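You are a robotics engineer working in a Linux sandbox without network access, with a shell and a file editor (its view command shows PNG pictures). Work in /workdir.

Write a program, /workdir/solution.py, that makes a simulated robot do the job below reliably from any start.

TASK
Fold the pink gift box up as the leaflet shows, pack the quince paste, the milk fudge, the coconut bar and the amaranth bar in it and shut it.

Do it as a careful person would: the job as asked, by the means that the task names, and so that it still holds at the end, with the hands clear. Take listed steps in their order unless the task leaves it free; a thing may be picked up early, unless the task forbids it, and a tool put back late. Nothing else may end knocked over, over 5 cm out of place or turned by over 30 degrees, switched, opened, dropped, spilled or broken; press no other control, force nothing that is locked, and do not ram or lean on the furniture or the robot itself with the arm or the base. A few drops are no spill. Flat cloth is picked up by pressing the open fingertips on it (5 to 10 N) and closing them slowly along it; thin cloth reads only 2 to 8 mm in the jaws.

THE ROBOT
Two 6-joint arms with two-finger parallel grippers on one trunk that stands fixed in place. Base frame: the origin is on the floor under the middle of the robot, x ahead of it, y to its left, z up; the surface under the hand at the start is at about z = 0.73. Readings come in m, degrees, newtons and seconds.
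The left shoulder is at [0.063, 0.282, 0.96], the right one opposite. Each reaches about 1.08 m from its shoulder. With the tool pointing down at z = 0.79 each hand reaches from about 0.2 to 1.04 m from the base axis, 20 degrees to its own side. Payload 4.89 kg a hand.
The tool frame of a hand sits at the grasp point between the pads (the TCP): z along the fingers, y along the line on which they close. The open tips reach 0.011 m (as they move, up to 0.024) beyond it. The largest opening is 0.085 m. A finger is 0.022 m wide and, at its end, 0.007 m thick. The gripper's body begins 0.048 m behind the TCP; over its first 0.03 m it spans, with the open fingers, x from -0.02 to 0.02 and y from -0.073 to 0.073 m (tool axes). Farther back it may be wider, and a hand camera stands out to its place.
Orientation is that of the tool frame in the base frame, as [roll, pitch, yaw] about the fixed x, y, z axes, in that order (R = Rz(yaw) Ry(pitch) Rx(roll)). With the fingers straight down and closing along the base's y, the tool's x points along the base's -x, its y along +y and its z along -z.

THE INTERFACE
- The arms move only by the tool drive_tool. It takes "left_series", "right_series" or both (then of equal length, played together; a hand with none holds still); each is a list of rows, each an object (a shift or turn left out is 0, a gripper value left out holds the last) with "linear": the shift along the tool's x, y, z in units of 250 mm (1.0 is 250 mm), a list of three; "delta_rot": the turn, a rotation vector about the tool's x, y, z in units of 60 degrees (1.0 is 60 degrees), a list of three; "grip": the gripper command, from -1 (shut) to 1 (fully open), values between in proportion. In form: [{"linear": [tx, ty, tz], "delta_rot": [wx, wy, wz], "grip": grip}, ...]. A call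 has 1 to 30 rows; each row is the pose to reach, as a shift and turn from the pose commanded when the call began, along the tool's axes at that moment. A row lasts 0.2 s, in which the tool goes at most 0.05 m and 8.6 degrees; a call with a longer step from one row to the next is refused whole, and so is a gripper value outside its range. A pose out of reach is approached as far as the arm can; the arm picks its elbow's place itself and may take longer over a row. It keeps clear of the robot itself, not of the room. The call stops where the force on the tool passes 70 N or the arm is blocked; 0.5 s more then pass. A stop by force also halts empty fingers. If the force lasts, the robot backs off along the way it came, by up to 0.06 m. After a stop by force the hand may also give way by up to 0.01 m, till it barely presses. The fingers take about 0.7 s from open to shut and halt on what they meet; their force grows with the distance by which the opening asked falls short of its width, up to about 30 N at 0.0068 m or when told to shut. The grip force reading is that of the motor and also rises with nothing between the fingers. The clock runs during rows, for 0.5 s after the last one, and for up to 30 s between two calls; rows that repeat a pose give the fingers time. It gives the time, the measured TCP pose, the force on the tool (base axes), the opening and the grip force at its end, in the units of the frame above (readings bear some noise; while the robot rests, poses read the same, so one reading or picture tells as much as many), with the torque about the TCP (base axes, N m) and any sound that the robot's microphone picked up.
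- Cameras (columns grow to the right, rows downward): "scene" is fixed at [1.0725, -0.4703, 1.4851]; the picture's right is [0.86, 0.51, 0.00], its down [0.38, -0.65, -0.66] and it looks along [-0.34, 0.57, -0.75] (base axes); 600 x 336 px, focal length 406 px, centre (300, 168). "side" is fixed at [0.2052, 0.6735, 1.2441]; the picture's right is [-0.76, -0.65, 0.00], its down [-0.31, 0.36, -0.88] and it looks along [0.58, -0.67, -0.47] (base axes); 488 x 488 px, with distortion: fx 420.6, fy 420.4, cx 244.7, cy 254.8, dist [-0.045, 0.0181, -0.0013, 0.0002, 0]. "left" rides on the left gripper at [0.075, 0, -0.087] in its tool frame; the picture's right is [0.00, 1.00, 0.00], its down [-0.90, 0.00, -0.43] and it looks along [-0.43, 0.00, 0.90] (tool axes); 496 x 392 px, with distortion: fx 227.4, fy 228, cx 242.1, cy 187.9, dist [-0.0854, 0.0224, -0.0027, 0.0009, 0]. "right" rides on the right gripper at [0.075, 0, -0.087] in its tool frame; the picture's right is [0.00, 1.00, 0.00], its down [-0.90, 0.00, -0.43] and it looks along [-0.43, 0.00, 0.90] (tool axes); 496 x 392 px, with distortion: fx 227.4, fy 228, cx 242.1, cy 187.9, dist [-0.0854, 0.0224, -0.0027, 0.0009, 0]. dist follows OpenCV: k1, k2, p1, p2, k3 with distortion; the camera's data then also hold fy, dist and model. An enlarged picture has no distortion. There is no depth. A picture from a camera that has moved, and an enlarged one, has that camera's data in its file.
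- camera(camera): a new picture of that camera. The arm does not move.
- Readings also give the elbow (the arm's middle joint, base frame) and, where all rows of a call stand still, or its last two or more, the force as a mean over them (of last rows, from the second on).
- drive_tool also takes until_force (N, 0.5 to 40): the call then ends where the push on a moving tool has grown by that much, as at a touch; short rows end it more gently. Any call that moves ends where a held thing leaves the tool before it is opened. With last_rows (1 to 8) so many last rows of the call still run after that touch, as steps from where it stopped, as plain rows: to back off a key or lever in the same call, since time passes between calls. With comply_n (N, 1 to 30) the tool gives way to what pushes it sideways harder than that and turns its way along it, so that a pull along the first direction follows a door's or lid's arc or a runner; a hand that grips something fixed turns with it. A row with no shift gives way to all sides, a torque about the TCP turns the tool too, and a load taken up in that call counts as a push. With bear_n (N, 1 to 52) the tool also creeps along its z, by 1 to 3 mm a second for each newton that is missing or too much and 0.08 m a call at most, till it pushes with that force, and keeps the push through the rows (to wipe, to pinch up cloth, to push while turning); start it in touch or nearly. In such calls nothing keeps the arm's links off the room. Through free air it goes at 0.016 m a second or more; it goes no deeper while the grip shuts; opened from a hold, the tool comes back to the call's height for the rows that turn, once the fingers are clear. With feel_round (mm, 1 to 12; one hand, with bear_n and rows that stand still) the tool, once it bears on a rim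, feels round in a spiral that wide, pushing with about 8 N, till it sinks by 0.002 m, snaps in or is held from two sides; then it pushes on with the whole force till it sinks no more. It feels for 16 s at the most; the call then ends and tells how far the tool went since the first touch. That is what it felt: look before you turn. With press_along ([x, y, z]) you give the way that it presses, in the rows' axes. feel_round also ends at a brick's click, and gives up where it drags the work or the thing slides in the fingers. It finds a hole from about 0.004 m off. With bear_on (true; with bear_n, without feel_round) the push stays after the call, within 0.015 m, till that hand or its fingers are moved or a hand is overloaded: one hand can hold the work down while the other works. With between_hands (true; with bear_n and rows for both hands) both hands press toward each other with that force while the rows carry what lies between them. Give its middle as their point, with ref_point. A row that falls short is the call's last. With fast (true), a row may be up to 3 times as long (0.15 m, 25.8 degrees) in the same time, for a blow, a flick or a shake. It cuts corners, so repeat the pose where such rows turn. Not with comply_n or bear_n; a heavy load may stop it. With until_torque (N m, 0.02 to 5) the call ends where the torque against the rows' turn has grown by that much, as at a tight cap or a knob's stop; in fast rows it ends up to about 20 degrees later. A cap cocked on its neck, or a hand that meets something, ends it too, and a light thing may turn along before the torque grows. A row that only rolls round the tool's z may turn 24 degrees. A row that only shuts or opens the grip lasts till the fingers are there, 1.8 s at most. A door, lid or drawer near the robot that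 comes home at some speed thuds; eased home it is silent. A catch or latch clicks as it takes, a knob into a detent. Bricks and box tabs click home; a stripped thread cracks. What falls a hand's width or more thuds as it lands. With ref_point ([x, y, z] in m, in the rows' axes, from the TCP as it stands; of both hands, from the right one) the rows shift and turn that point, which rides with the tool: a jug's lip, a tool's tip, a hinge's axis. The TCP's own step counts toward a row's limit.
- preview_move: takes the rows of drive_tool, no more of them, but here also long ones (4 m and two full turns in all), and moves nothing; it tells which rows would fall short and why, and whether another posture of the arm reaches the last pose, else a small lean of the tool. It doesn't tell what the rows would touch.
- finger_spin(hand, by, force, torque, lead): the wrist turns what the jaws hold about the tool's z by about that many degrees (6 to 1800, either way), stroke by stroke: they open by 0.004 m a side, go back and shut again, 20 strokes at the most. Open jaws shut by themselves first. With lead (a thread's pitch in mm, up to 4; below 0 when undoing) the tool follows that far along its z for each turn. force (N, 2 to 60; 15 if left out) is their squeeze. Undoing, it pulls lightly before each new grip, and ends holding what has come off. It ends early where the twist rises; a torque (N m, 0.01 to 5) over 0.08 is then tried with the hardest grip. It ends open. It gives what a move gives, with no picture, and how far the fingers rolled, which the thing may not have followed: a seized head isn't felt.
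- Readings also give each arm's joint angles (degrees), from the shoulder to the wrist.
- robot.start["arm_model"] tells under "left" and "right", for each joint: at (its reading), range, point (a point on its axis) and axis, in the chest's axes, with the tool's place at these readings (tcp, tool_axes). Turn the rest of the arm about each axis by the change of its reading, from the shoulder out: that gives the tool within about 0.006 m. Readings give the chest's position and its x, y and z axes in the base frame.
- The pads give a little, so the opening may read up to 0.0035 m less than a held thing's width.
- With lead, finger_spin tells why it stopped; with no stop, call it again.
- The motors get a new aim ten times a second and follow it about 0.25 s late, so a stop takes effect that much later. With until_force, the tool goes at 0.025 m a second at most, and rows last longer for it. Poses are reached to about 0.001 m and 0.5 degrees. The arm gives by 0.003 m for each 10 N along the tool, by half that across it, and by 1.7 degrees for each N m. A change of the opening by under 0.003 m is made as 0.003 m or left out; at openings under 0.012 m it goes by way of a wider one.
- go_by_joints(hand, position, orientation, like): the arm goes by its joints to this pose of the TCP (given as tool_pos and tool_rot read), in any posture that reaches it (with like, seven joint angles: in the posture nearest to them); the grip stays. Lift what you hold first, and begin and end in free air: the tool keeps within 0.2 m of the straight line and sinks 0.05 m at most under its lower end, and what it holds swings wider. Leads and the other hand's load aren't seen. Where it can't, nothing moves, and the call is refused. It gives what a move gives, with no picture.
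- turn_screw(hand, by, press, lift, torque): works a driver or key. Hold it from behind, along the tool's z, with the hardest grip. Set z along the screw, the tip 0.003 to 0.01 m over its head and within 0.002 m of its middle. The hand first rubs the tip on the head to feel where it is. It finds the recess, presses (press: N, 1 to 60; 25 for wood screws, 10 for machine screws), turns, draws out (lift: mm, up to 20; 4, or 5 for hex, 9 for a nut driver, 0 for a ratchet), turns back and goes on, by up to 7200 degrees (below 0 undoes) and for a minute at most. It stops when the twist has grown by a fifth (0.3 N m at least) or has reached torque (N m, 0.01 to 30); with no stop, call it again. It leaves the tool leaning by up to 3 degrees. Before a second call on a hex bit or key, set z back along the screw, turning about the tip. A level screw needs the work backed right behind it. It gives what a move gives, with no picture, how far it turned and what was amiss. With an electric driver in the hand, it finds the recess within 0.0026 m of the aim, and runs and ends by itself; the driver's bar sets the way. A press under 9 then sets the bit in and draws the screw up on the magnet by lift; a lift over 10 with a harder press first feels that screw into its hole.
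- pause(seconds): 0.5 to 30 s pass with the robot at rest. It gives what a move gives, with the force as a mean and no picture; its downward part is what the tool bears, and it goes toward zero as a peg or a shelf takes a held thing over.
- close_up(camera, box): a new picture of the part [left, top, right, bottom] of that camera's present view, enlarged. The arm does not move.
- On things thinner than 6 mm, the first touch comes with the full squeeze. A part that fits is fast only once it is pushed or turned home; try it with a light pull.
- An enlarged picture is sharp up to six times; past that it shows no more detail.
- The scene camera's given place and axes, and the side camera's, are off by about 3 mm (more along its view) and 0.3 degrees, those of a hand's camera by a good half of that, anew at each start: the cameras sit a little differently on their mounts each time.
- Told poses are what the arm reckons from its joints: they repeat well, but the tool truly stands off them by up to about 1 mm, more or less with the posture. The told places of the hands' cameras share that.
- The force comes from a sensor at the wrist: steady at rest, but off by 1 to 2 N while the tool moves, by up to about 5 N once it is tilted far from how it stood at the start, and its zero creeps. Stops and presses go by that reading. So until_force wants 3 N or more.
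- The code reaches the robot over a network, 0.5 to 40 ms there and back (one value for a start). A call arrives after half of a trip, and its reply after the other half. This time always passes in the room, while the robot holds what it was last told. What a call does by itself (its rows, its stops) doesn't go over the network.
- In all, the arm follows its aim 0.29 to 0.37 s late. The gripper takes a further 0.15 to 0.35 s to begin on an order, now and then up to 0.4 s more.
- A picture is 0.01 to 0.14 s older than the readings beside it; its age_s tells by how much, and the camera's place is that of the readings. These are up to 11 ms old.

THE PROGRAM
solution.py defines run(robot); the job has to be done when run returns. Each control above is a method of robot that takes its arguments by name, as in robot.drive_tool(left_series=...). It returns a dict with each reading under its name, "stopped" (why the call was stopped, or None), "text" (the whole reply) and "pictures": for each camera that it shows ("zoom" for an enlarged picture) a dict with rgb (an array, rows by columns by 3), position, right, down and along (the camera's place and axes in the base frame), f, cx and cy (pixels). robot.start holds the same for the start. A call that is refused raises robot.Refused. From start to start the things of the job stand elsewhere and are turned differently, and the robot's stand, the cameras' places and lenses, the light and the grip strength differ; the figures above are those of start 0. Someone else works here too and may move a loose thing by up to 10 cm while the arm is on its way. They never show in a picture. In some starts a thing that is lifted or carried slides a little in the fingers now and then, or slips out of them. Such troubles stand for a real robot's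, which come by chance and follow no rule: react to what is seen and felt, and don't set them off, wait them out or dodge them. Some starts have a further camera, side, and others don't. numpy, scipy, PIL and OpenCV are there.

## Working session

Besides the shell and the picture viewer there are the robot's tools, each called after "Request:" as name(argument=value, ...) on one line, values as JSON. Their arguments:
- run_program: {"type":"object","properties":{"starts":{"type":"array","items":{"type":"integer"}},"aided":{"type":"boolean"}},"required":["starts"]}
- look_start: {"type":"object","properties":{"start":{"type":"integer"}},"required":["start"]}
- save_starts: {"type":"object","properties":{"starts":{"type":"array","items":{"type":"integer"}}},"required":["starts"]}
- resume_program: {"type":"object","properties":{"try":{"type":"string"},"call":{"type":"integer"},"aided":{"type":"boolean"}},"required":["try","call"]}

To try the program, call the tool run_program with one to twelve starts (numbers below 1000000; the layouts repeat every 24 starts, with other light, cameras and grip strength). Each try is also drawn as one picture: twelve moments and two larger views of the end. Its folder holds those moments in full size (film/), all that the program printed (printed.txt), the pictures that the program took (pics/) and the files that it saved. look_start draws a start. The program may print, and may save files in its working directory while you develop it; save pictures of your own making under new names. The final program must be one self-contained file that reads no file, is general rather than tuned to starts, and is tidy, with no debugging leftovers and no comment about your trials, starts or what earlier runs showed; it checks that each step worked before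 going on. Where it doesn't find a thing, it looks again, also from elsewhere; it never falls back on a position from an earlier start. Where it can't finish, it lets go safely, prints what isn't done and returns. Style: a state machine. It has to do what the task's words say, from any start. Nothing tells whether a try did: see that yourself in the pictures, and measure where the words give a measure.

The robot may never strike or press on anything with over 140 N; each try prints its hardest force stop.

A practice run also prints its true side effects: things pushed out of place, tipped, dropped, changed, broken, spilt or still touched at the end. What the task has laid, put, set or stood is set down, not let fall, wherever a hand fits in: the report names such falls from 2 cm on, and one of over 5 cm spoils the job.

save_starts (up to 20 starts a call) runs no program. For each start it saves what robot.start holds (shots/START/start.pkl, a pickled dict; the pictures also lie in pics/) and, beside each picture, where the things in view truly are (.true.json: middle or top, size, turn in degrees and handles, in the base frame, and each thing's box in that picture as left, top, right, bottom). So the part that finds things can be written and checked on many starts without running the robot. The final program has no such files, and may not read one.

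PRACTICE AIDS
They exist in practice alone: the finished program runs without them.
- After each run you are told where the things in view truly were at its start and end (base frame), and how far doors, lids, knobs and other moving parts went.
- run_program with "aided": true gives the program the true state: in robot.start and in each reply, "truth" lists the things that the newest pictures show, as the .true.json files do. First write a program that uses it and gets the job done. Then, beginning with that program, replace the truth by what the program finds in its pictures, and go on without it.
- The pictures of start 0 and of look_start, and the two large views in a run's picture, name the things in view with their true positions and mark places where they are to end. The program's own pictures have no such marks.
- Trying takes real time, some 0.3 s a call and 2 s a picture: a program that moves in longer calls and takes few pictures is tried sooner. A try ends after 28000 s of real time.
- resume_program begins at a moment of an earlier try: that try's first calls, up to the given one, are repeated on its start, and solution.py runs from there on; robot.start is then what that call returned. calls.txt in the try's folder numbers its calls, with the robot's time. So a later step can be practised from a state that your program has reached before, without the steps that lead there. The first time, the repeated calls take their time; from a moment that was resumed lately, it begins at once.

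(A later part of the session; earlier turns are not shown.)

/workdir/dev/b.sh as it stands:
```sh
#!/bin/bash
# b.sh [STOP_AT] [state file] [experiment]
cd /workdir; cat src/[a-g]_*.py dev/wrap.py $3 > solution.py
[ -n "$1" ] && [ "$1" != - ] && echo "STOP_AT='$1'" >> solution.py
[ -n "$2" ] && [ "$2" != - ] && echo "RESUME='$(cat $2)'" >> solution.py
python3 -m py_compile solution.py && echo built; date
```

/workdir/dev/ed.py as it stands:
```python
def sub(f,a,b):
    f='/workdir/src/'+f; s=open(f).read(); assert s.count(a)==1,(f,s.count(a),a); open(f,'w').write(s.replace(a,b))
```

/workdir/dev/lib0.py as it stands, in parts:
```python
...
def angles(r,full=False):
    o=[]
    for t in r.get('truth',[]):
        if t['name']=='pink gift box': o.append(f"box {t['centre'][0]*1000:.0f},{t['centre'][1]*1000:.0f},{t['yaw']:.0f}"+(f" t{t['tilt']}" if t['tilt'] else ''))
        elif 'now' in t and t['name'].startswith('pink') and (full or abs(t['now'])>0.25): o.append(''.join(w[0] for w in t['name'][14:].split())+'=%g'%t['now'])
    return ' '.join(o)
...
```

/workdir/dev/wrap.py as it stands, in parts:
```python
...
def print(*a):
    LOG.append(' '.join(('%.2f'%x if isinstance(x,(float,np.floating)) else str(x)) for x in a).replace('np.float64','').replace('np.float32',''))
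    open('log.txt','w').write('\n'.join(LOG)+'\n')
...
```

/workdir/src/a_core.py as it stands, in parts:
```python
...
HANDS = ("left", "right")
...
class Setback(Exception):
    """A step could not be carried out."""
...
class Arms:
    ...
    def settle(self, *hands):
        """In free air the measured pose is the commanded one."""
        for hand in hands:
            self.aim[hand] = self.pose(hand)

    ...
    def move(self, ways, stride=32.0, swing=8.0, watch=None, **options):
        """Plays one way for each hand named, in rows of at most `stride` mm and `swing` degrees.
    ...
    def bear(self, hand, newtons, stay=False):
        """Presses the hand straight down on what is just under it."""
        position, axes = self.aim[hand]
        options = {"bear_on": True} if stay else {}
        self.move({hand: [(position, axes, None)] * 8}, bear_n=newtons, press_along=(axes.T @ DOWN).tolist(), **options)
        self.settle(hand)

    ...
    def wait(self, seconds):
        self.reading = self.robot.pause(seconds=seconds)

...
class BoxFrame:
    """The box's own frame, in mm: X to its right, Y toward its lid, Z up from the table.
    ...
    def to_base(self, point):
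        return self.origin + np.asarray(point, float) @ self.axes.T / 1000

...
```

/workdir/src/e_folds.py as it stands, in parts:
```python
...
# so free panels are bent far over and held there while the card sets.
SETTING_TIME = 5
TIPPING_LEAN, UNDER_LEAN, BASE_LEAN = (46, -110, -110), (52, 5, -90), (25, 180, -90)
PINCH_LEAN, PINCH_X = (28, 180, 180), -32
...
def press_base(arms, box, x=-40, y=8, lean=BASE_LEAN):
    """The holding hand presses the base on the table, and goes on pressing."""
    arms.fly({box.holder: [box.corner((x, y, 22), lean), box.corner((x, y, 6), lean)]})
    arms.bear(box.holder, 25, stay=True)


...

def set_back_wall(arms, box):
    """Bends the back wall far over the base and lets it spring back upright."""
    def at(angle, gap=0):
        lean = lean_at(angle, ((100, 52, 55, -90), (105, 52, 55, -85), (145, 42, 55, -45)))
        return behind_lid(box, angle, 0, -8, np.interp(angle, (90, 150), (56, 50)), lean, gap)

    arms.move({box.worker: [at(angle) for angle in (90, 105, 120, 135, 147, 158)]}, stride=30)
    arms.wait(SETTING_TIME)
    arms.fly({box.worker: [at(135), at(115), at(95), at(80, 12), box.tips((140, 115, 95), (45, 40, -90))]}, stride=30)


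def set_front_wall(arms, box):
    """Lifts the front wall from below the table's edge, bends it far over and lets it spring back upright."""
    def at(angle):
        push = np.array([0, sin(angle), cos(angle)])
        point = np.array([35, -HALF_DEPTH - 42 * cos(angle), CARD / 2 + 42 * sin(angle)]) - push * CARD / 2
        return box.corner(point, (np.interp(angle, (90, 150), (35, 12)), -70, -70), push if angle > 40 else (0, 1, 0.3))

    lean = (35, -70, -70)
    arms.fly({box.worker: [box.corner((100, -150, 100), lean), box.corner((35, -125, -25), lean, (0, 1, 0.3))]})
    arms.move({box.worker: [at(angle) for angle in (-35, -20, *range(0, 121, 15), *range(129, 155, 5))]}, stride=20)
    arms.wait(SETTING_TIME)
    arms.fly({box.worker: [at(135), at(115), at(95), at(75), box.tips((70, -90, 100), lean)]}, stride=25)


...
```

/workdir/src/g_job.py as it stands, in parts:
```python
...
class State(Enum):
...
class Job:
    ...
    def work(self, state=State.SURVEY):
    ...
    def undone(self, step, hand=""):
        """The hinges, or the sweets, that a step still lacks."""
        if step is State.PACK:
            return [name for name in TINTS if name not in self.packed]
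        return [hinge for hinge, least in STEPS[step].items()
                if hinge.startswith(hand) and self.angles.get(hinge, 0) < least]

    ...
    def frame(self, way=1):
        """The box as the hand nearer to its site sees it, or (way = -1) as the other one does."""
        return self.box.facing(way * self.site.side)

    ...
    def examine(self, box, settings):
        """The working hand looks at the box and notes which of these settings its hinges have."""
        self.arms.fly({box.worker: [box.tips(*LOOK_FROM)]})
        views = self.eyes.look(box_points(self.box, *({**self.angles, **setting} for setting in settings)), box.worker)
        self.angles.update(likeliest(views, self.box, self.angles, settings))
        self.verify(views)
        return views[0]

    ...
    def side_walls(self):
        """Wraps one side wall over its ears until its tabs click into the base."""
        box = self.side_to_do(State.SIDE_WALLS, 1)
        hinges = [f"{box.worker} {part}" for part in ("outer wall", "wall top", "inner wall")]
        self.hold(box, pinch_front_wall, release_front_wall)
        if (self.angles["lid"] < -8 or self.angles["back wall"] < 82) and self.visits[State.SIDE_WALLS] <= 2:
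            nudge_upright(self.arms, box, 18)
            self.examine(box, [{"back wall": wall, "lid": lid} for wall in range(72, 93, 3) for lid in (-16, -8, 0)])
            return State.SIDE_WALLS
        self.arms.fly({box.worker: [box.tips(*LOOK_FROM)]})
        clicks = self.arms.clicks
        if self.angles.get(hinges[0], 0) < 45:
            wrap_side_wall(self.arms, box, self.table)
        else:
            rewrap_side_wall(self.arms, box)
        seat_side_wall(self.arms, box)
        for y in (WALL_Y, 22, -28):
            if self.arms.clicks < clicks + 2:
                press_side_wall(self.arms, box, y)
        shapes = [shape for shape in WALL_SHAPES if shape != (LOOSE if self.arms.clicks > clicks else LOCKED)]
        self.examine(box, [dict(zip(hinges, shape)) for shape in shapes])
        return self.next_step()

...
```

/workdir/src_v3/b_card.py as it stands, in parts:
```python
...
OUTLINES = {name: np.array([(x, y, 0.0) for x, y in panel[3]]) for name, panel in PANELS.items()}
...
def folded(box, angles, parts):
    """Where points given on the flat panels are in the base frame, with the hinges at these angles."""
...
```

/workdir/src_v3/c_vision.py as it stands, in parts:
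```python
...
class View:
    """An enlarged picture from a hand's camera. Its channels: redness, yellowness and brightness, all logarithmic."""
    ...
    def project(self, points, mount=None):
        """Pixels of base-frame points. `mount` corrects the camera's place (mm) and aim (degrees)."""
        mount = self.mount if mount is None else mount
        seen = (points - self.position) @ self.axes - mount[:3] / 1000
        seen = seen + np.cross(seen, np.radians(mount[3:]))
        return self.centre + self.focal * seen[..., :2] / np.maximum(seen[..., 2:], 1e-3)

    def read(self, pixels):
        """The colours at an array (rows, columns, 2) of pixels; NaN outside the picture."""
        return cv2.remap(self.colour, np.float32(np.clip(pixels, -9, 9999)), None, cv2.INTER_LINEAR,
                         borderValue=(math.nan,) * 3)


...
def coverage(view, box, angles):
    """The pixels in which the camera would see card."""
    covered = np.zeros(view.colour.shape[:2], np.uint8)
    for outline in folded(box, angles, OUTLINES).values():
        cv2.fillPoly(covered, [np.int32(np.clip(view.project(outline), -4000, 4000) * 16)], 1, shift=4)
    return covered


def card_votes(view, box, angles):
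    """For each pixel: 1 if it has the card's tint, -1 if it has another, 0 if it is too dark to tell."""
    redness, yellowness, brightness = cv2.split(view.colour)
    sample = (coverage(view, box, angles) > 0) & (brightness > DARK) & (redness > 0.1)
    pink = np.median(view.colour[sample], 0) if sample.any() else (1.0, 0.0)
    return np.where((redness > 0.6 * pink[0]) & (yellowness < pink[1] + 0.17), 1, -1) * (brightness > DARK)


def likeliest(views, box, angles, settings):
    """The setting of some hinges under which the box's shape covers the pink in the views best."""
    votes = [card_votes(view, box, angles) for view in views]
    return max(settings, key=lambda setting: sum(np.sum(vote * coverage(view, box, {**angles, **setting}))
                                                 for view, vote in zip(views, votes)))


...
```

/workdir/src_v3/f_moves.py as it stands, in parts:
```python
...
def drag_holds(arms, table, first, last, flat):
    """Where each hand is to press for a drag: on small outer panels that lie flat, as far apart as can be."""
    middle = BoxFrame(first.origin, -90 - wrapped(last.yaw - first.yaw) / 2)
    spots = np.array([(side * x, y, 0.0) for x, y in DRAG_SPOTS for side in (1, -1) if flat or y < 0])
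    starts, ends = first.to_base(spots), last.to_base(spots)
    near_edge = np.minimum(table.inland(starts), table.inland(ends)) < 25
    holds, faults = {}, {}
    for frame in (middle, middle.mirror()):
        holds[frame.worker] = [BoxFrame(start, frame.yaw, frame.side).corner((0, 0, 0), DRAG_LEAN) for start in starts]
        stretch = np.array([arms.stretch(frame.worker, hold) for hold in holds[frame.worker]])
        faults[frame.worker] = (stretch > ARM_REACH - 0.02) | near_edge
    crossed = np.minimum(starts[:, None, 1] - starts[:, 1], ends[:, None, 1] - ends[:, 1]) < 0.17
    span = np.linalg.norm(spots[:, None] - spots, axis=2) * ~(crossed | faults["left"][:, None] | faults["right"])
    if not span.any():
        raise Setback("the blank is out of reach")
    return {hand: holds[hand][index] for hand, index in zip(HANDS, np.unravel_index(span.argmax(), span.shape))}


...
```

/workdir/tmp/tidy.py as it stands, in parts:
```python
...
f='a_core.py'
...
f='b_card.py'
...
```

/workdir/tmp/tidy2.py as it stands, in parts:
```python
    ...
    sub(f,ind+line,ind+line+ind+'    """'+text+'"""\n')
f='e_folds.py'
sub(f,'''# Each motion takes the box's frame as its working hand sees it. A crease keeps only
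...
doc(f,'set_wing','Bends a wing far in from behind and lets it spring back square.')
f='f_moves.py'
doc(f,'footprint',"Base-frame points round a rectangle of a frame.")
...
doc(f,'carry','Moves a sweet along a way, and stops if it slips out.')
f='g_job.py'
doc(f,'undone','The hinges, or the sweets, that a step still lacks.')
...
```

```bash
cd /workdir && cat tmp/st.py; cat > tmp/inpl.py <<'E'
import sys,json,glob,pickle,zlib,base64,numpy as np
from PIL import Image
exec(''.join(open(f).read() for f in sorted(glob.glob('src/[a-g]_*.py'))))
def margins(views, box, angles):
    votes = [card_votes(view, box, angles) for view in views]
    m = []
    for shift in ((16, 0, 0), (-16, 0, 0), (0, 16, 0), (0, -16, 0)):
        beside = BoxFrame(box.to_base(shift), box.yaw)
        changes = [np.int8(coverage(view, box, angles)) - np.int8(coverage(view, beside, angles)) for view in views]
        m.append(sum(np.sum(vote * change) for vote, change in zip(votes, changes)) / max(1, sum(map(np.count_nonzero, changes))))
    return m
def load(d):
    L=json.load(open(d+'/looks.json')); Z=sorted(glob.glob(d+'/pics/*_zoom.png'),key=lambda f:int(f.split('/')[-1].split('_')[0]))
    S=sorted(glob.glob(d+'/state_*.b64'),key=lambda f:int(f.split('_')[-1][:-4]))
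    g=pickle.loads(zlib.decompress(base64.b64decode(open(S[-1]).read())))['_gains']
    for l,z in zip(L,Z):
        def view(l=l,z=z):
            j=json.load(open(z[:-3]+'json')); j['rgb']=np.array(Image.open(z).convert('RGB'))
            return View(l['hand'],j,np.array(l['mount']),g[l['hand']])
        yield l,z,view
if __name__=='__main__':
    R=[]
    for d in sorted(sum((glob.glob(f'runs/{r}_*') for r in sys.argv[1:]),[])):
        for l,z,view in load(d):
            if l['by'][0].endswith('/pack'):
                m=margins([view()],BoxFrame(*l['box']),l['angles']); R.append((np.mean(m),min(m),z,np.round(m,2)))
    R.sort(key=lambda r:r[0]); print(len(R),np.percentile([r[0] for r in R],[1,5,25,50]).round(2))
    for r in R[:8]: print(*r)
    R.sort(key=lambda r:r[1]); print(np.percentile([r[1] for r in R],[1,5,25,50]).round(2))
    for r in R[:8]: print(*r)
E
python3 tmp/inpl.py 090 091 096
```

```text
import sys,glob,json,os,numpy as np,cv2,pickle,zlib,base64
from PIL import Image
src=''.join(open(f).read() for f in sorted(glob.glob('/workdir/src/[a-g]_*.py'))); exec(src)
w=open('/workdir/dev/wrap.py').read(); exec(w[w.index('def restore'):w.index('def run(robot)')])
np.set_printoptions(suppress=True,precision=3,linewidth=200)
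def state(f):
    R=pickle.loads(zlib.decompress(base64.b64decode(open(f).read())))
    job=Job.__new__(Job); job.grid=Grid(*AREA,.002); job.arms=Arms.__new__(Arms); job.eyes=Eyes.__new__(Eyes)
    job.eyes.mounts={h:np.zeros(6) for h in HANDS}; job.eyes.gains={}
    job.arms.shoulders={h:np.add((0,0,.96),R['_model'][h]['point'][0]) for h in HANDS}
    restore(job,R); return job
def load(p):
    d=json.load(open(p[:-4]+'.json')); d['rgb']=np.array(Image.open(p).convert('RGB')); return d
def topview(job,d):
    z=sorted(glob.glob(d+'/pics/*zoom.png')); ph=[]
    for k,h in enumerate(HANDS):
        v=View(h,load(z[k])); v.colour=v.rgb; ph.append(job.grid.photo(v,.73))
    img=np.where(job.grid.y[...,None]>0,ph[0],ph[1]); return np.uint8(np.nan_to_num(img))
def dots(img,grid,pts,c):
    for p in np.int32(np.round((np.asarray(pts)[:,:2]-grid.low)/grid.step)):
        if 0<=p[0]<img.shape[0] and 0<=p[1]<img.shape[1]: img[p[0],p[1]]=c
273 [0.35 0.4  0.51 0.59]
0.29692580134598767 -0.22820325796255775 runs/091_start71/pics/337_zoom.png [-0.08  0.77  0.73 -0.23]
0.330858327553271 -0.2181464363901727 runs/091_start71/pics/313_zoom.png [-0.1   0.81  0.83 -0.22]
0.3522174913992329 -0.13914343590238257 runs/096_start109/pics/338_zoom.png [-0.03  0.79  0.79 -0.14]
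0.35321317052214385 -0.2156201095461659 runs/091_start71/pics/335_zoom.png [-0.06  0.87  0.82 -0.22]
0.3550442831017426 -0.22500968616815187 runs/091_start71/pics/311_zoom.png [-0.06  0.88  0.82 -0.23]
0.3564272288775389 -0.14970143035689487 runs/091_start71/pics/361_zoom.png [ 0.77  0.02  0.78 -0.15]
0.3618718875120619 -0.15265146215195186 runs/091_start71/pics/289_zoom.png [ 0.77  0.01  0.81 -0.15]
0.3710852095582827 -0.13372740927370513 runs/096_start109/pics/314_zoom.png [-0.03  0.8   0.85 -0.13]
[-0.22 -0.14  0.14  0.26]
0.38084301076126476 -0.26715171866983817 runs/096_start109/pics/360_zoom.png [ 0.87 -0.    0.93 -0.27]
0.29692580134598767 -0.22820325796255775 runs/091_start71/pics/337_zoom.png [-0.08  0.77  0.73 -0.23]
0.3550442831017426 -0.22500968616815187 runs/091_start71/pics/311_zoom.png [-0.06  0.88  0.82 -0.23]
0.330858327553271 -0.2181464363901727 runs/091_start71/pics/313_zoom.png [-0.1   0.81  0.83 -0.22]
0.35321317052214385 -0.2156201095461659 runs/091_start71/pics/335_zoom.png [-0.06  0.87  0.82 -0.22]
0.39777105014599534 -0.20313087626927417 runs/091_start71/pics/287_zoom.png [ 0.89  0.04  0.86 -0.2 ]
0.41196743639506617 -0.18338281684913713 runs/091_start71/pics/359_zoom.png [ 0.91  0.05  0.87 -0.18]
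0.3906362514954938 -0.16543402101985208 runs/096_start109/pics/336_zoom.png [-0.02  0.89  0.86 -0.17]
```

```bash
cd /workdir && cat > tmp/inpl2.py <<'E'
exec(open('tmp/inpl.py').read().split("if __name__")[0])
out=[]
for d,n in (('runs/096_start109','360'),('runs/091_start71','337')):
    for l,z,view in load(d):
        if f'/{n}_' in z:
            v=view(); b=BoxFrame(*l['box']); vote=card_votes(v,b,l['angles']); img=np.uint8(v.rgb).copy()
            m=np.uint8(np.dstack([vote>0,vote==0,vote<0])*200)
            for o in folded(b,l['angles'],OUTLINES).values():
                for im in (img,m): cv2.polylines(im,[np.int32(v.project(o))],True,(255,255,255),1)
            out.append(cv2.resize(np.hstack([img,m]),(1100,int(1100*img.shape[0]/img.shape[1]/2))))
Image.fromarray(np.vstack(out)).save('tmp/a.png')
E
python3 tmp/inpl2.py
```

```text
(no output)
```

View /workdir/tmp/a.png

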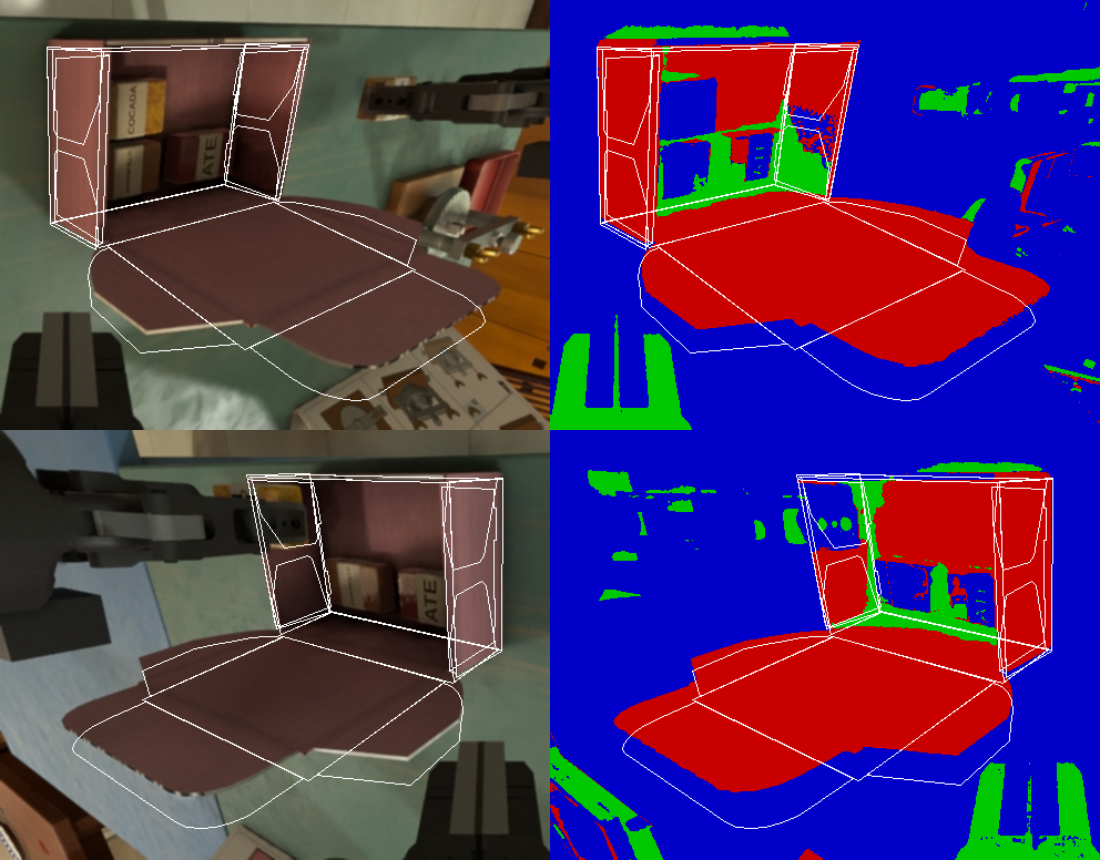

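```bash
cd /workdir && for f in runs/0{90,91,96}_*/log.txt; do echo -n "$(grep -m1 'SIDE_WALLS.* bw=' $f | grep -o 'bw=.*' | tr '\n' ' ') $(grep ' SLIDE' $f | tail -1 | grep -o 'e(.*)') $(grep -m1 ' FLAP' $f | grep -o ' l=[^ ]*') | "; done; python3 - <<'E'
import json,glob
for d in sorted(glob.glob('runs/096_*')):
    L=json.load(open(d+'/looks.json'))
    for l in L:
        if l['by'][0].endswith('/pack'):
            print(d[-4:],l['angles']['back wall'],l['angles']['lid'],[(t['name'][14:],t['now']) for t in l['truth'] if t['name'] in('pink gift box lid','pink gift box back wall','pink gift box tuck flap')]); break
E
```

```text
bw=87/86 l=0/-1  e(-1,1,0)  l=6/-1 | bw=90/88 l=0/1  e(-0,0,0)  | bw=87/86 l=0/1  e(0,1,-0)  | bw=90/87 l=0/2  e(0,1,-0)  | bw=87/86 l=0/1  e(0,-3,2)  l=6/-0 | bw=87/86 l=0/1  e(-1,1,-0)  l=6/-0 | bw=84/86 l=0/-4  e(0,2,-0)  l=6/-4 |    | bw=87/86 l=0/2  e(0,2,-0)  l=6/-0 | bw=87/85 l=0/0  e(-1,1,-0)  l=6/-1 | bw=90/87 l=0/2  e(0,1,0)  | bw=87/87 l=0/2  e(0,1,-1)  l=6/-1 | bw=87/86 l=0/0  e(1,0,0)  | bw=87/86 l=0/-1  e(-1,2,1)  l=6/-1 | bw=90/87 l=0/2  e(-0,1,1)  | bw=84/86 l=0/-1  e(-0,-2,1)  l=6/-1 | bw=87/86 l=0/0  e(-0,1,0)  l=6/-0 | bw=87/86 l=0/1  e(2,1,0)  | bw=90/87 l=0/2  e(0,1,0)  | bw=84/85 l=0/-3  e(0,1,0)  l=6/-3 | bw=87/86 l=0/2  e(1,-0,0)  l=6/0 | bw=87/86 l=0/1  e(0,-1,0)  l=6/0 | bw=87/86 l=0/0  e(-1,-2,1)  l=6/1 | bw=90/88 l=0/2  e(-1,1,0)  | bw=87/86 l=0/-1  e(0,1,1)  l=6/-1 | bw=87/86 l=0/-1  e(0,1,0)  l=6/-1 | bw=87/86 l=0/0  e(-0,-0,-0)  l=6/-1 | bw=87/86 l=0/-1  e(0,-0,-0)  l=6/-1 |    | bw=90/88 l=0/2  e(-1,1,0)  | bw=90/86 l=-8/-2  e(-1,-3,-0)  l=0/-2 | bw=87/88 l=0/-2  e(1,1,0)  | bw=87/87 l=0/0  e(-1,2,1)  l=6/-0 | bw=87/86 l=0/2  e(0,-0,0)  | bw=90/88 l=0/2  e(-1,1,0)  | bw=87/86 l=0/-1  e(1,1,-0)  l=6/-1 | t102 87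 0 [('tuck flap', 1.0)]
t103 87 0 [('tuck flap', 1.1)]
t105 87 0 [('tuck flap', 1.0)]
t106 87 0 [('tuck flap', 1.0)]
t108 90 0 [('tuck flap', 1.0)]
t109 90 -8 [('tuck flap', 1.0)]
t111 87 0 [('tuck flap', 1.0)]
t114 87 0 [('tuck flap', 1.0)]
rt97 87 0 [('tuck flap', 1.0)]
rt98 90 0 [('tuck flap', 1.1)]
rt99 87 0 [('tuck flap', 1.0)]
```

```bash
cd /workdir && python3 - <<'E'
import sys; sys.path.insert(0,'dev')
from ed import sub
sub('e_folds.py','''    arms.move({box.worker: [at(angle) for angle in (-35, -20, *range(0, 121, 15), *range(129, 155, 5))]}, stride=20)
    arms.wait(SETTING_TIME)
''','''    bend_wall(arms, box, [at(angle) for angle in (-35, -20, *range(0, 136, 15), 146, 154)], 20)
''')
sub('e_folds.py','''    arms.move({box.worker: [at(angle) for angle in (90, 105, 120, 135, 147, 158)]}, stride=30)
    arms.wait(SETTING_TIME)
''','''    bend_wall(arms, box, [at(angle) for angle in (90, 105, 120, 135, 147, 158)], 30)
''')
sub('e_folds.py','''def set_back_wall(arms, box):
''','''def bend_wall(arms, box, way, stride):
    """Bends a wall over the pressed base and holds it there. A jolt near the end is no reason to start afresh."""
    try:
        arms.move({box.worker: way}, stride=stride)
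    except Setback:
        if np.linalg.norm(arms.aim[box.worker][0] - way[-1][0]) > 0.025:
            raise
        arms.settle(box.holder)
        arms.bear(box.holder, HOLDING_FORCE, stay=True)
        arms.move({box.worker: way[-1:]}, stride=4)
    arms.wait(SETTING_TIME)


def set_back_wall(arms, box):
''')
sub('e_folds.py','arms.bear(box.holder, 25, stay=True)','arms.bear(box.holder, HOLDING_FORCE, stay=True)')
sub('e_folds.py','SETTING_TIME = 5\n','SETTING_TIME, HOLDING_FORCE = 5, 25\n')
sub('f_moves.py','if flat or y < 0])','if flat or x > 150])')
sub('g_job.py','''        self.examine(box, [dict(zip(hinges, shape)) for shape in shapes])
''','''        view = self.examine(box, [dict(zip(hinges, shape)) for shape in shapes])
        if not self.undone(State.SIDE_WALLS, box.worker):
            upright = [{"back wall": 89, "lid": lid} for lid in range(-16, 7, 2)]
            self.angles.update(likeliest([view], self.box, self.angles, upright))
''')
E
awk 'length>120' src/*.py
cat > dev/x87.py <<'E'
def experiment(job,spy):
    a=job.arms; box=job.frame(); move=a.move; fly=a.fly; n=[0]
    a.settle(*HANDS)
    def skip(*x,**k): a.fly=fly
    def stop(*x,**k): a.move=move; raise Setback('x')
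    a.fly=skip; a.move=stop
    job.work(State.FRONT_WALL)
E
dev/b.sh PACK runs/096_start107/state_98.b64 dev/x87.py
```

```text
built
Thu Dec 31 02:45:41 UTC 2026
```

Request:
resume_program(try="096_start107", call=98, aided=true)

```text
start 107: the program ran to its end; ended at 359 s after 95 calls; force stops 1, the hardest at 70 N; side effects: none; picture: runs/097_start107/film.png
truly, at the start (base frame, m): pink gift box middle [0.686, 0.089, 0.731], turned -93.0 degrees; quince paste middle [0.704, 0.414, 0.739], turned 1.0 degrees; pink gift box inside top [0.69, 0.089, 0.732], turned -93.0 degrees; milk fudge middle [0.861, -0.141, 0.739], turned 87.0 degrees; coconut bar middle [0.67, -0.191, 0.739], turned 150.0 degrees; amaranth bar middle [0.921, 0.273, 0.739], turned 64.0 degrees; pink gift box left inner wall middle [0.696, 0.257, 0.731], turned to 0.0 degrees (shut 90.0, open 0.0); pink gift box left wall top middle [0.694, 0.229, 0.731], turned to 0.0 degrees (shut 90.0, open 0.0); pink gift box left front ear middle [0.614, 0.2, 0.731], turned to -0.0 degrees (shut 90.0, open 0.0); pink gift box left outer wall middle [0.692, 0.201, 0.731], turned to -0.0 degrees (shut 90.0, open 0.0); brass wing nut middle [0.79, 0.497, 0.83], turned -90.0 degrees; pink gift box left back ear middle [0.77, 0.191, 0.731], turned to 0.0 degrees (shut 90.0, open 0.0); pink gift box front wall middle [0.607, 0.094, 0.731], turned to 0.0 degrees (shut 90.0, open 0.0); pink gift box right front ear middle [0.602, -0.013, 0.731], turned to -0.0 degrees (shut 90.0, open 0.0); mill bridge middle [0.79, 0.561, 0.819], turned -90.0 degrees; pink gift box right inner wall middle [0.677, -0.079, 0.731], turned to 0.0 degrees (shut 90.0, open 0.0)
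truly, at the end (base frame, m): pink gift box middle [0.635, 0.081, 0.731], turned -90.0 degrees; quince paste middle [0.704, 0.414, 0.739], turned 1.0 degrees; pink gift box inside top [0.639, 0.081, 0.732], turned -90.0 degrees; milk fudge middle [0.861, -0.141, 0.739], turned 87.0 degrees; coconut bar middle [0.67, -0.191, 0.739], turned 150.0 degrees; amaranth bar middle [0.932, 0.294, 0.739], turned 90.0 degrees; pink gift box left lid wing middle [0.69, 0.178, 0.837], turned to 0.0 degrees (shut 90.0, open 0.0); pink gift box right lid wing middle [0.69, -0.016, 0.837], turned to 0.0 degrees (shut 90.0, open 0.0); pink gift box left wall top middle [0.635, 0.165, 0.783], turned to 92.4 degrees (shut 90.0, open 0.0); pink gift box right wall top middle [0.635, -0.003, 0.783], turned to 89.9 degrees (shut 90.0, open 0.0); pink gift box tuck flap middle [0.69, 0.081, 0.911], turned to 1.0 degrees (shut 90.0, open 0.0); pink gift box left outer wall middle [0.635, 0.167, 0.757], turned to 89.5 degrees (shut 90.0, open 0.0); pink gift box right outer wall middle [0.635, -0.005, 0.757], turned to 89.5 degrees (shut 90.0, open 0.0); pink gift box left inner wall middle [0.635, 0.162, 0.757], turned to 87.9 degrees (shut 90.0, open 0.0); pink gift box right inner wall middle [0.635, 0.0, 0.758], turned to 90.2 degrees (shut 90.0, open 0.0); pink gift box left back ear middle [0.666, 0.165, 0.756], turned to 89.5 degrees (shut 90.0, open 0.0)
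truly, parts that move: pink gift box left inner wall turns from 90 (shut) to 0 (open) degrees: 0 at the start, 0 to 107.7 on the way, 87.9 at the end; pink gift box left wall top turns from 90 (shut) to 0 (open) degrees: 0 at the start, -0.1 to 102.5 on the way, 92.4 at the end; pink gift box left front ear turns from 90 (shut) to 0 (open) degrees: -0 at the start, -27.7 to 157.3 on the way, 89.5 at the end; pink gift box left outer wall turns from 90 (shut) to 0 (open) degrees: -0 at the start, -0 to 90.5 on the way, 89.5 at the end; pink gift box left back ear turns from 90 (shut) to 0 (open) degrees: 0 at the start, -27.7 to 152.4 on the way, 89.5 at the end; pink gift box front wall turns from 90 (shut) to 0 (open) degrees: 0 at the start, 0 to 149.7 on the way, 90 at the end; pink gift box right front ear turns from 90 (shut) to 0 (open) degrees: -0 at the start, -27.7 to 159.2 on the way, 89.5 at the end; pink gift box right inner wall turns from 90 (shut) to 0 (open) degrees: 0 at the start, 0 to 108 on the way, 90.2 at the end
```

```bash
cd /workdir && cat runs/097_start107/log.txt; dev/b.sh PACK runs/096_start107/state_98.b64
```

```text
#100 FRONT_WALL 178s 594,81,-89.9 e(-0,1,-1) fw=90/88
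   pinch_front_wall w=2.0 F=37.2
#107 EARS 220s 594,81,-89.9 e(-1,1,-0) bw=76/74 rfe=96/93 rbe=93/86
   pinch_front_wall w=2.0 F=37.0
#123 EARS 263s 594,81,-89.9 e(-1,-0,-0) lfe=90/92 lbe=90/89
#139 SIDE_WALLS 279s 594,81,-89.9 e(-1,-0,-0) bw=87/86 l=0/1
   ! 153 side_walls/wrap_side_wall row 13 (left hand): the held thing left the tool l:z0.765 w21.6 F0.2
   ! 161 press_side_wall/bear  heard: click, click
#147 SIDE_WALLS 310s 594,81,-89.9 e(-1,-0,-0) bw=89/87 low=90/? lwt=90/92 liw=90/?
   pinch_front_wall w=2.0 F=36.8
   ! 182 press_side_wall/bear  heard: click, click
#165 SIDE_WALLS 350s 594,81,-89.9 e(-1,1,-0) l=2/0 row=90/? rwt=90/? riw=90/?
#186 SLIDE 359s 634,82,-89.7 e(1,1,-0)
stopped on purpose
[359s #193] end
built
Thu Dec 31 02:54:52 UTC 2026
```

Request:
resume_program(try="096_start107", call=98, aided=true)

```text
start 107: the program ran to its end; ended at 419 s after 130 calls; force stops 1, the hardest at 70 N; side effects: none; picture: runs/098_start107/film.png
truly, at the start (base frame, m): pink gift box middle [0.686, 0.089, 0.731], turned -93.0 degrees; quince paste middle [0.704, 0.414, 0.739], turned 1.0 degrees; pink gift box inside top [0.69, 0.089, 0.732], turned -93.0 degrees; milk fudge middle [0.861, -0.141, 0.739], turned 87.0 degrees; coconut bar middle [0.67, -0.191, 0.739], turned 150.0 degrees; amaranth bar middle [0.921, 0.273, 0.739], turned 64.0 degrees; pink gift box left inner wall middle [0.696, 0.257, 0.731], turned to 0.0 degrees (shut 90.0, open 0.0); pink gift box left wall top middle [0.694, 0.229, 0.731], turned to 0.0 degrees (shut 90.0, open 0.0); pink gift box left front ear middle [0.614, 0.2, 0.731], turned to -0.0 degrees (shut 90.0, open 0.0); pink gift box left outer wall middle [0.692, 0.201, 0.731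], turned to -0.0 degrees (shut 90.0, open 0.0); brass wing nut middle [0.79, 0.497, 0.83], turned -90.0 degrees; pink gift box left back ear middle [0.77, 0.191, 0.731], turned to 0.0 degrees (shut 90.0, open 0.0); pink gift box front wall middle [0.607, 0.094, 0.731], turned to 0.0 degrees (shut 90.0, open 0.0); pink gift box right front ear middle [0.602, -0.013, 0.731], turned to -0.0 degrees (shut 90.0, open 0.0); mill bridge middle [0.79, 0.561, 0.819], turned -90.0 degrees; pink gift box right inner wall middle [0.677, -0.079, 0.731], turned to 0.0 degrees (shut 90.0, open 0.0)
truly, at the end (base frame, m): pink gift box middle [0.635, 0.081, 0.731], turned -90.0 degrees; quince paste middle [0.704, 0.414, 0.739], turned 1.0 degrees; pink gift box inside top [0.639, 0.081, 0.732], turned -90.0 degrees; milk fudge middle [0.861, -0.141, 0.739], turned 87.0 degrees; coconut bar middle [0.67, -0.191, 0.739], turned 150.0 degrees; amaranth bar middle [0.932, 0.294, 0.739], turned 90.0 degrees; pink gift box left lid wing middle [0.69, 0.178, 0.837], turned to 0.0 degrees (shut 90.0, open 0.0); pink gift box right lid wing middle [0.691, -0.016, 0.837], turned to 0.0 degrees (shut 90.0, open 0.0); pink gift box left wall top middle [0.635, 0.164, 0.783], turned to 91.0 degrees (shut 90.0, open 0.0); pink gift box right wall top middle [0.636, -0.003, 0.783], turned to 91.0 degrees (shut 90.0, open 0.0); pink gift box tuck flap middle [0.691, 0.081, 0.911], turned to 1.0 degrees (shut 90.0, open 0.0); pink gift box left outer wall middle [0.635, 0.167, 0.757], turned to 89.5 degrees (shut 90.0, open 0.0); pink gift box right outer wall middle [0.636, -0.005, 0.757], turned to 89.5 degrees (shut 90.0, open 0.0); pink gift box left inner wall middle [0.635, 0.162, 0.757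], turned to 89.3 degrees (shut 90.0, open 0.0); pink gift box left back ear middle [0.666, 0.164, 0.756], turned to 89.5 degrees (shut 90.0, open 0.0); pink gift box right inner wall middle [0.636, 0.0, 0.757], turned to 88.2 degrees (shut 90.0, open 0.0)
truly, parts that move: pink gift box left inner wall turns from 90 (shut) to 0 (open) degrees: 0 at the start, 0 to 106.7 on the way, 89.3 at the end; pink gift box left wall top turns from 90 (shut) to 0 (open) degrees: 0 at the start, -0.1 to 101.2 on the way, 91 at the end; pink gift box left front ear turns from 90 (shut) to 0 (open) degrees: -0 at the start, -28.6 to 160.1 on the way, 89.5 at the end; pink gift box left outer wall turns from 90 (shut) to 0 (open) degrees: -0 at the start, -0 to 90.5 on the way, 89.5 at the end; pink gift box left back ear turns from 90 (shut) to 0 (open) degrees: 0 at the start, -12.1 to 151.6 on the way, 89.5 at the end; pink gift box front wall turns from 90 (shut) to 0 (open) degrees: 0 at the start, 0 to 150.4 on the way, 90 at the end; pink gift box right front ear turns from 90 (shut) to 0 (open) degrees: -0 at the start, -28.6 to 160.4 on the way, 89.5 at the end; pink gift box right inner wall turns from 90 (shut) to 0 (open) degrees: 0 at the start, 0 to 105.5 on the way, 88.2 at the end
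```

```bash
cd /workdir && cat runs/098_start107/log.txt
```

```text
#100 RECOVER 170s 594,81,-89.9 e(1,1,-1)
#104 SURVEY 185s 597,82,-91.3 e(1,-1,0)
#114 DRAG 200s 597,82,-91.3 e(1,-1,0)
#124 SURVEY 215s 593,80,-90.2 e(1,-1,0)
#134 FRONT_WALL 238s 593,80,-90.2 e(-0,1,-1) fw=90/88
   pinch_front_wall w=2.0 F=36.9
#143 EARS 279s 593,80,-90.2 e(-0,1,0) bw=76/73 rfe=99/94 rbe=90/86
   pinch_front_wall w=2.0 F=36.8
#159 EARS 323s 593,80,-90.2 e(-0,1,0) lfe=93/93 lbe=90/88
#175 SIDE_WALLS 339s 593,80,-90.2 e(-1,1,0) bw=87/86 l=0/0
   ! 196 press_side_wall/bear  heard: click, click
#183 SIDE_WALLS 370s 593,80,-90.2 e(-1,1,0) bw=89/87 l=-2/-0 low=90/? lwt=90/? liw=90/89
   pinch_front_wall w=2.0 F=36.1
   ! 217 press_side_wall/bear  heard: click, click
#200 SIDE_WALLS 410s 593,80,-90.2 e(-0,-0,0) l=2/-0 row=90/? rwt=90/? riw=90/?
#221 SLIDE 419s 636,82,-89.6 e(1,-1,-0)
stopped on purpose
[419s #228] end
```

```bash
cd /workdir && ls runs | head -8; ls runs/001*/pics | head -30; ls tmp | head -60 | tr '\n' ' '
```

```text
003_start7
004_start7
005_start7
006_start7
007_start17
008_start7
009_start7
010_start7
a.png agree.py b.png cast.npy cast.py cast2.py cast3.py d1.py d2.py d3.py d4.py d5.py d6.py d7.py d8.py d9.py ear.pkl ear.py ear2.py fl.py full.py geo.py inpl.py inpl2.py keep.py o.py pk.py pk0.pkl pk1.pkl scenes0.png scenes1.png st.py tidy.py tidy2.py ls: cannot access 'runs/001*/pics': No such file or directory
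```

```bash
cd /workdir && find . -name "*leaf*" | head; cat > dev/x88.py <<'E'
def experiment(job,spy):
    spy.r.close_up(camera='scene',box=[335,60,520,265])
E
dev/b.sh - - dev/x88.py
```

```text
built
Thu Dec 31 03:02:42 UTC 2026
```

Request:
run_program(starts=[84], aided=true)

```text
start 84: the program ran to its end; ended at 0 s after 3 calls; force stops 0; side effects: none; picture: runs/099_start84/film.png
truly, at the start (base frame, m): pink gift box middle [0.721, 0.05, 0.731], turned -53.0 degrees; quince paste middle [0.822, 0.201, 0.741], turned 76.0 degrees; pink gift box inside top [0.724, 0.053, 0.732], turned -53.0 degrees; milk fudge middle [0.802, -0.273, 0.739], turned -148.0 degrees; coconut bar middle [0.641, -0.238, 0.739], turned -169.0 degrees; amaranth bar middle [0.659, 0.338, 0.739], turned -87.0 degrees; brass wing nut middle [0.79, 0.397, 0.83], turned -90.0 degrees; mill bridge middle [0.79, 0.461, 0.819], turned -90.0 degrees; brass wing nut middle [0.79, 0.525, 0.83], turned -90.0 degrees; pink gift box left lid wing middle [0.791, 0.223, 0.731], turned to 0.0 degrees (shut 90.0, open 0.0); new grinding disc middle [0.87, 0.321, 0.742], turned -90.0 degrees; pink gift box left back ear middle [0.719, 0.182, 0.731], turned to 0.0 degrees (shut 90.0, open 0.0); pink gift box left inner wall middle [0.62, 0.185, 0.731], turned to -0.0 degrees (shut 90.0, open 0.0); pink gift box left wall top middle [0.637, 0.163, 0.731], turned to -0.0 degrees (shut 90.0, open 0.0); pink gift box left outer wall middle [0.654, 0.14, 0.731], turned to 0.0 degrees (shut 90.0, open 0.0); pink gift box lid middle [0.847, 0.145, 0.731], turned to -0.0 degrees (shut 90.0, open 0.0)
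truly, at the end (base frame, m): pink gift box middle [0.721, 0.05, 0.731], turned -53.0 degrees; quince paste middle [0.822, 0.201, 0.741], turned 76.0 degrees; pink gift box inside top [0.724, 0.053, 0.732], turned -53.0 degrees; milk fudge middle [0.802, -0.273, 0.739], turned -148.0 degrees; coconut bar middle [0.641, -0.238, 0.739], turned -169.0 degrees; amaranth bar middle [0.659, 0.338, 0.739], turned -87.0 degrees; brass wing nut middle [0.79, 0.397, 0.83], turned -90.0 degrees; mill bridge middle [0.79, 0.461, 0.819], turned -90.0 degrees; brass wing nut middle [0.79, 0.525, 0.83], turned -90.0 degrees; pink gift box left lid wing middle [0.791, 0.223, 0.731], turned to 0.0 degrees (shut 90.0, open 0.0); new grinding disc middle [0.87, 0.321, 0.742], turned -90.0 degrees; pink gift box left back ear middle [0.719, 0.182, 0.731], turned to 0.0 degrees (shut 90.0, open 0.0); pink gift box left inner wall middle [0.62, 0.185, 0.731], turned to -0.0 degrees (shut 90.0, open 0.0); pink gift box left wall top middle [0.637, 0.163, 0.731], turned to -0.0 degrees (shut 90.0, open 0.0); pink gift box left outer wall middle [0.654, 0.14, 0.731], turned to 0.0 degrees (shut 90.0, open 0.0); pink gift box lid middle [0.847, 0.145, 0.731], turned to -0.0 degrees (shut 90.0, open 0.0)
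truly, parts that move: pink gift box left lid wing turns from 90 (shut) to 0 (open) degrees: 0 at the start, 0 to 0 on the way, 0 at the end; pink gift box left back ear turns from 90 (shut) to 0 (open) degrees: 0 at the start, 0 to 0 on the way, 0 at the end; pink gift box left inner wall turns from 90 (shut) to 0 (open) degrees: -0 at the start, -0 to -0 on the way, -0 at the end; pink gift box left wall top turns from 90 (shut) to 0 (open) degrees: -0 at the start, -0 to -0 on the way, -0 at the end; pink gift box left outer wall turns from 90 (shut) to 0 (open) degrees: 0 at the start, 0 to 0 on the way, 0 at the end; pink gift box lid turns from 90 (shut) to 0 (open) degrees: -0 at the start, -0 to -0 on the way, -0 at the end
```

```bash
cd /workdir && python3 -c "
from PIL import Image; import glob
f=sorted(glob.glob('runs/099_start84/pics/*zoom.png'))[-1]; im=Image.open(f); print(im.size); im=im.rotate(38,expand=False,resample=Image.BICUBIC); im.resize((1000,int(1000*im.size[1]/im.size[0])),Image.BICUBIC).save('tmp/a.png')"
```

```text
(600, 336)
```

View /workdir/tmp/a.png

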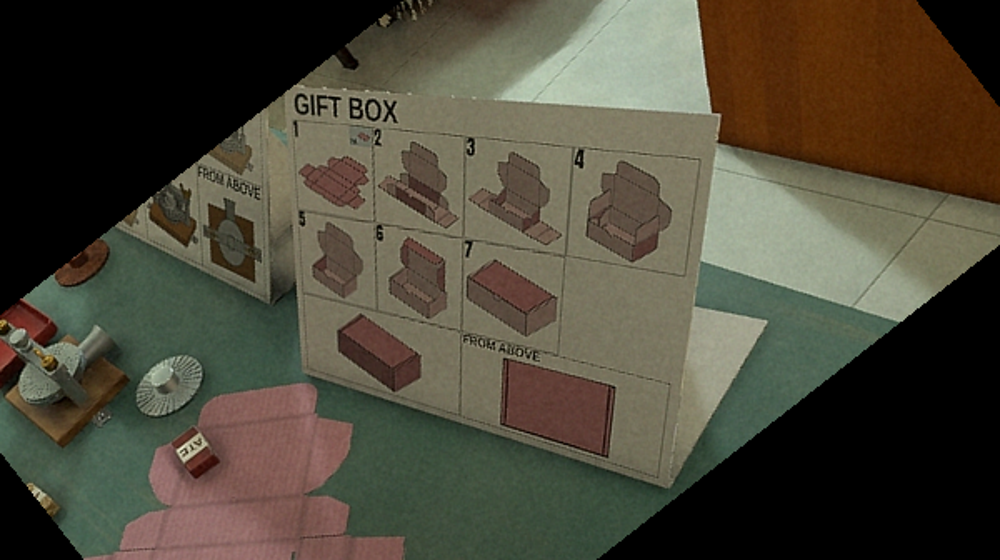

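```bash
cd /workdir && cat src/[a-g]_*.py > solution.py && python3 -m py_compile solution.py && (python3 -m pyflakes solution.py 2>&1 | head); grep -n "open(\|truth\|log.txt\|pickle" solution.py; wc -l solution.py; md5sum solution.py; cp solution.py final_v1.py
```

```text
python3.13: No module named pyflakes
1797 solution.py
3e6a021e774d4a0dd43cd8d3e14c0e04  solution.py
```

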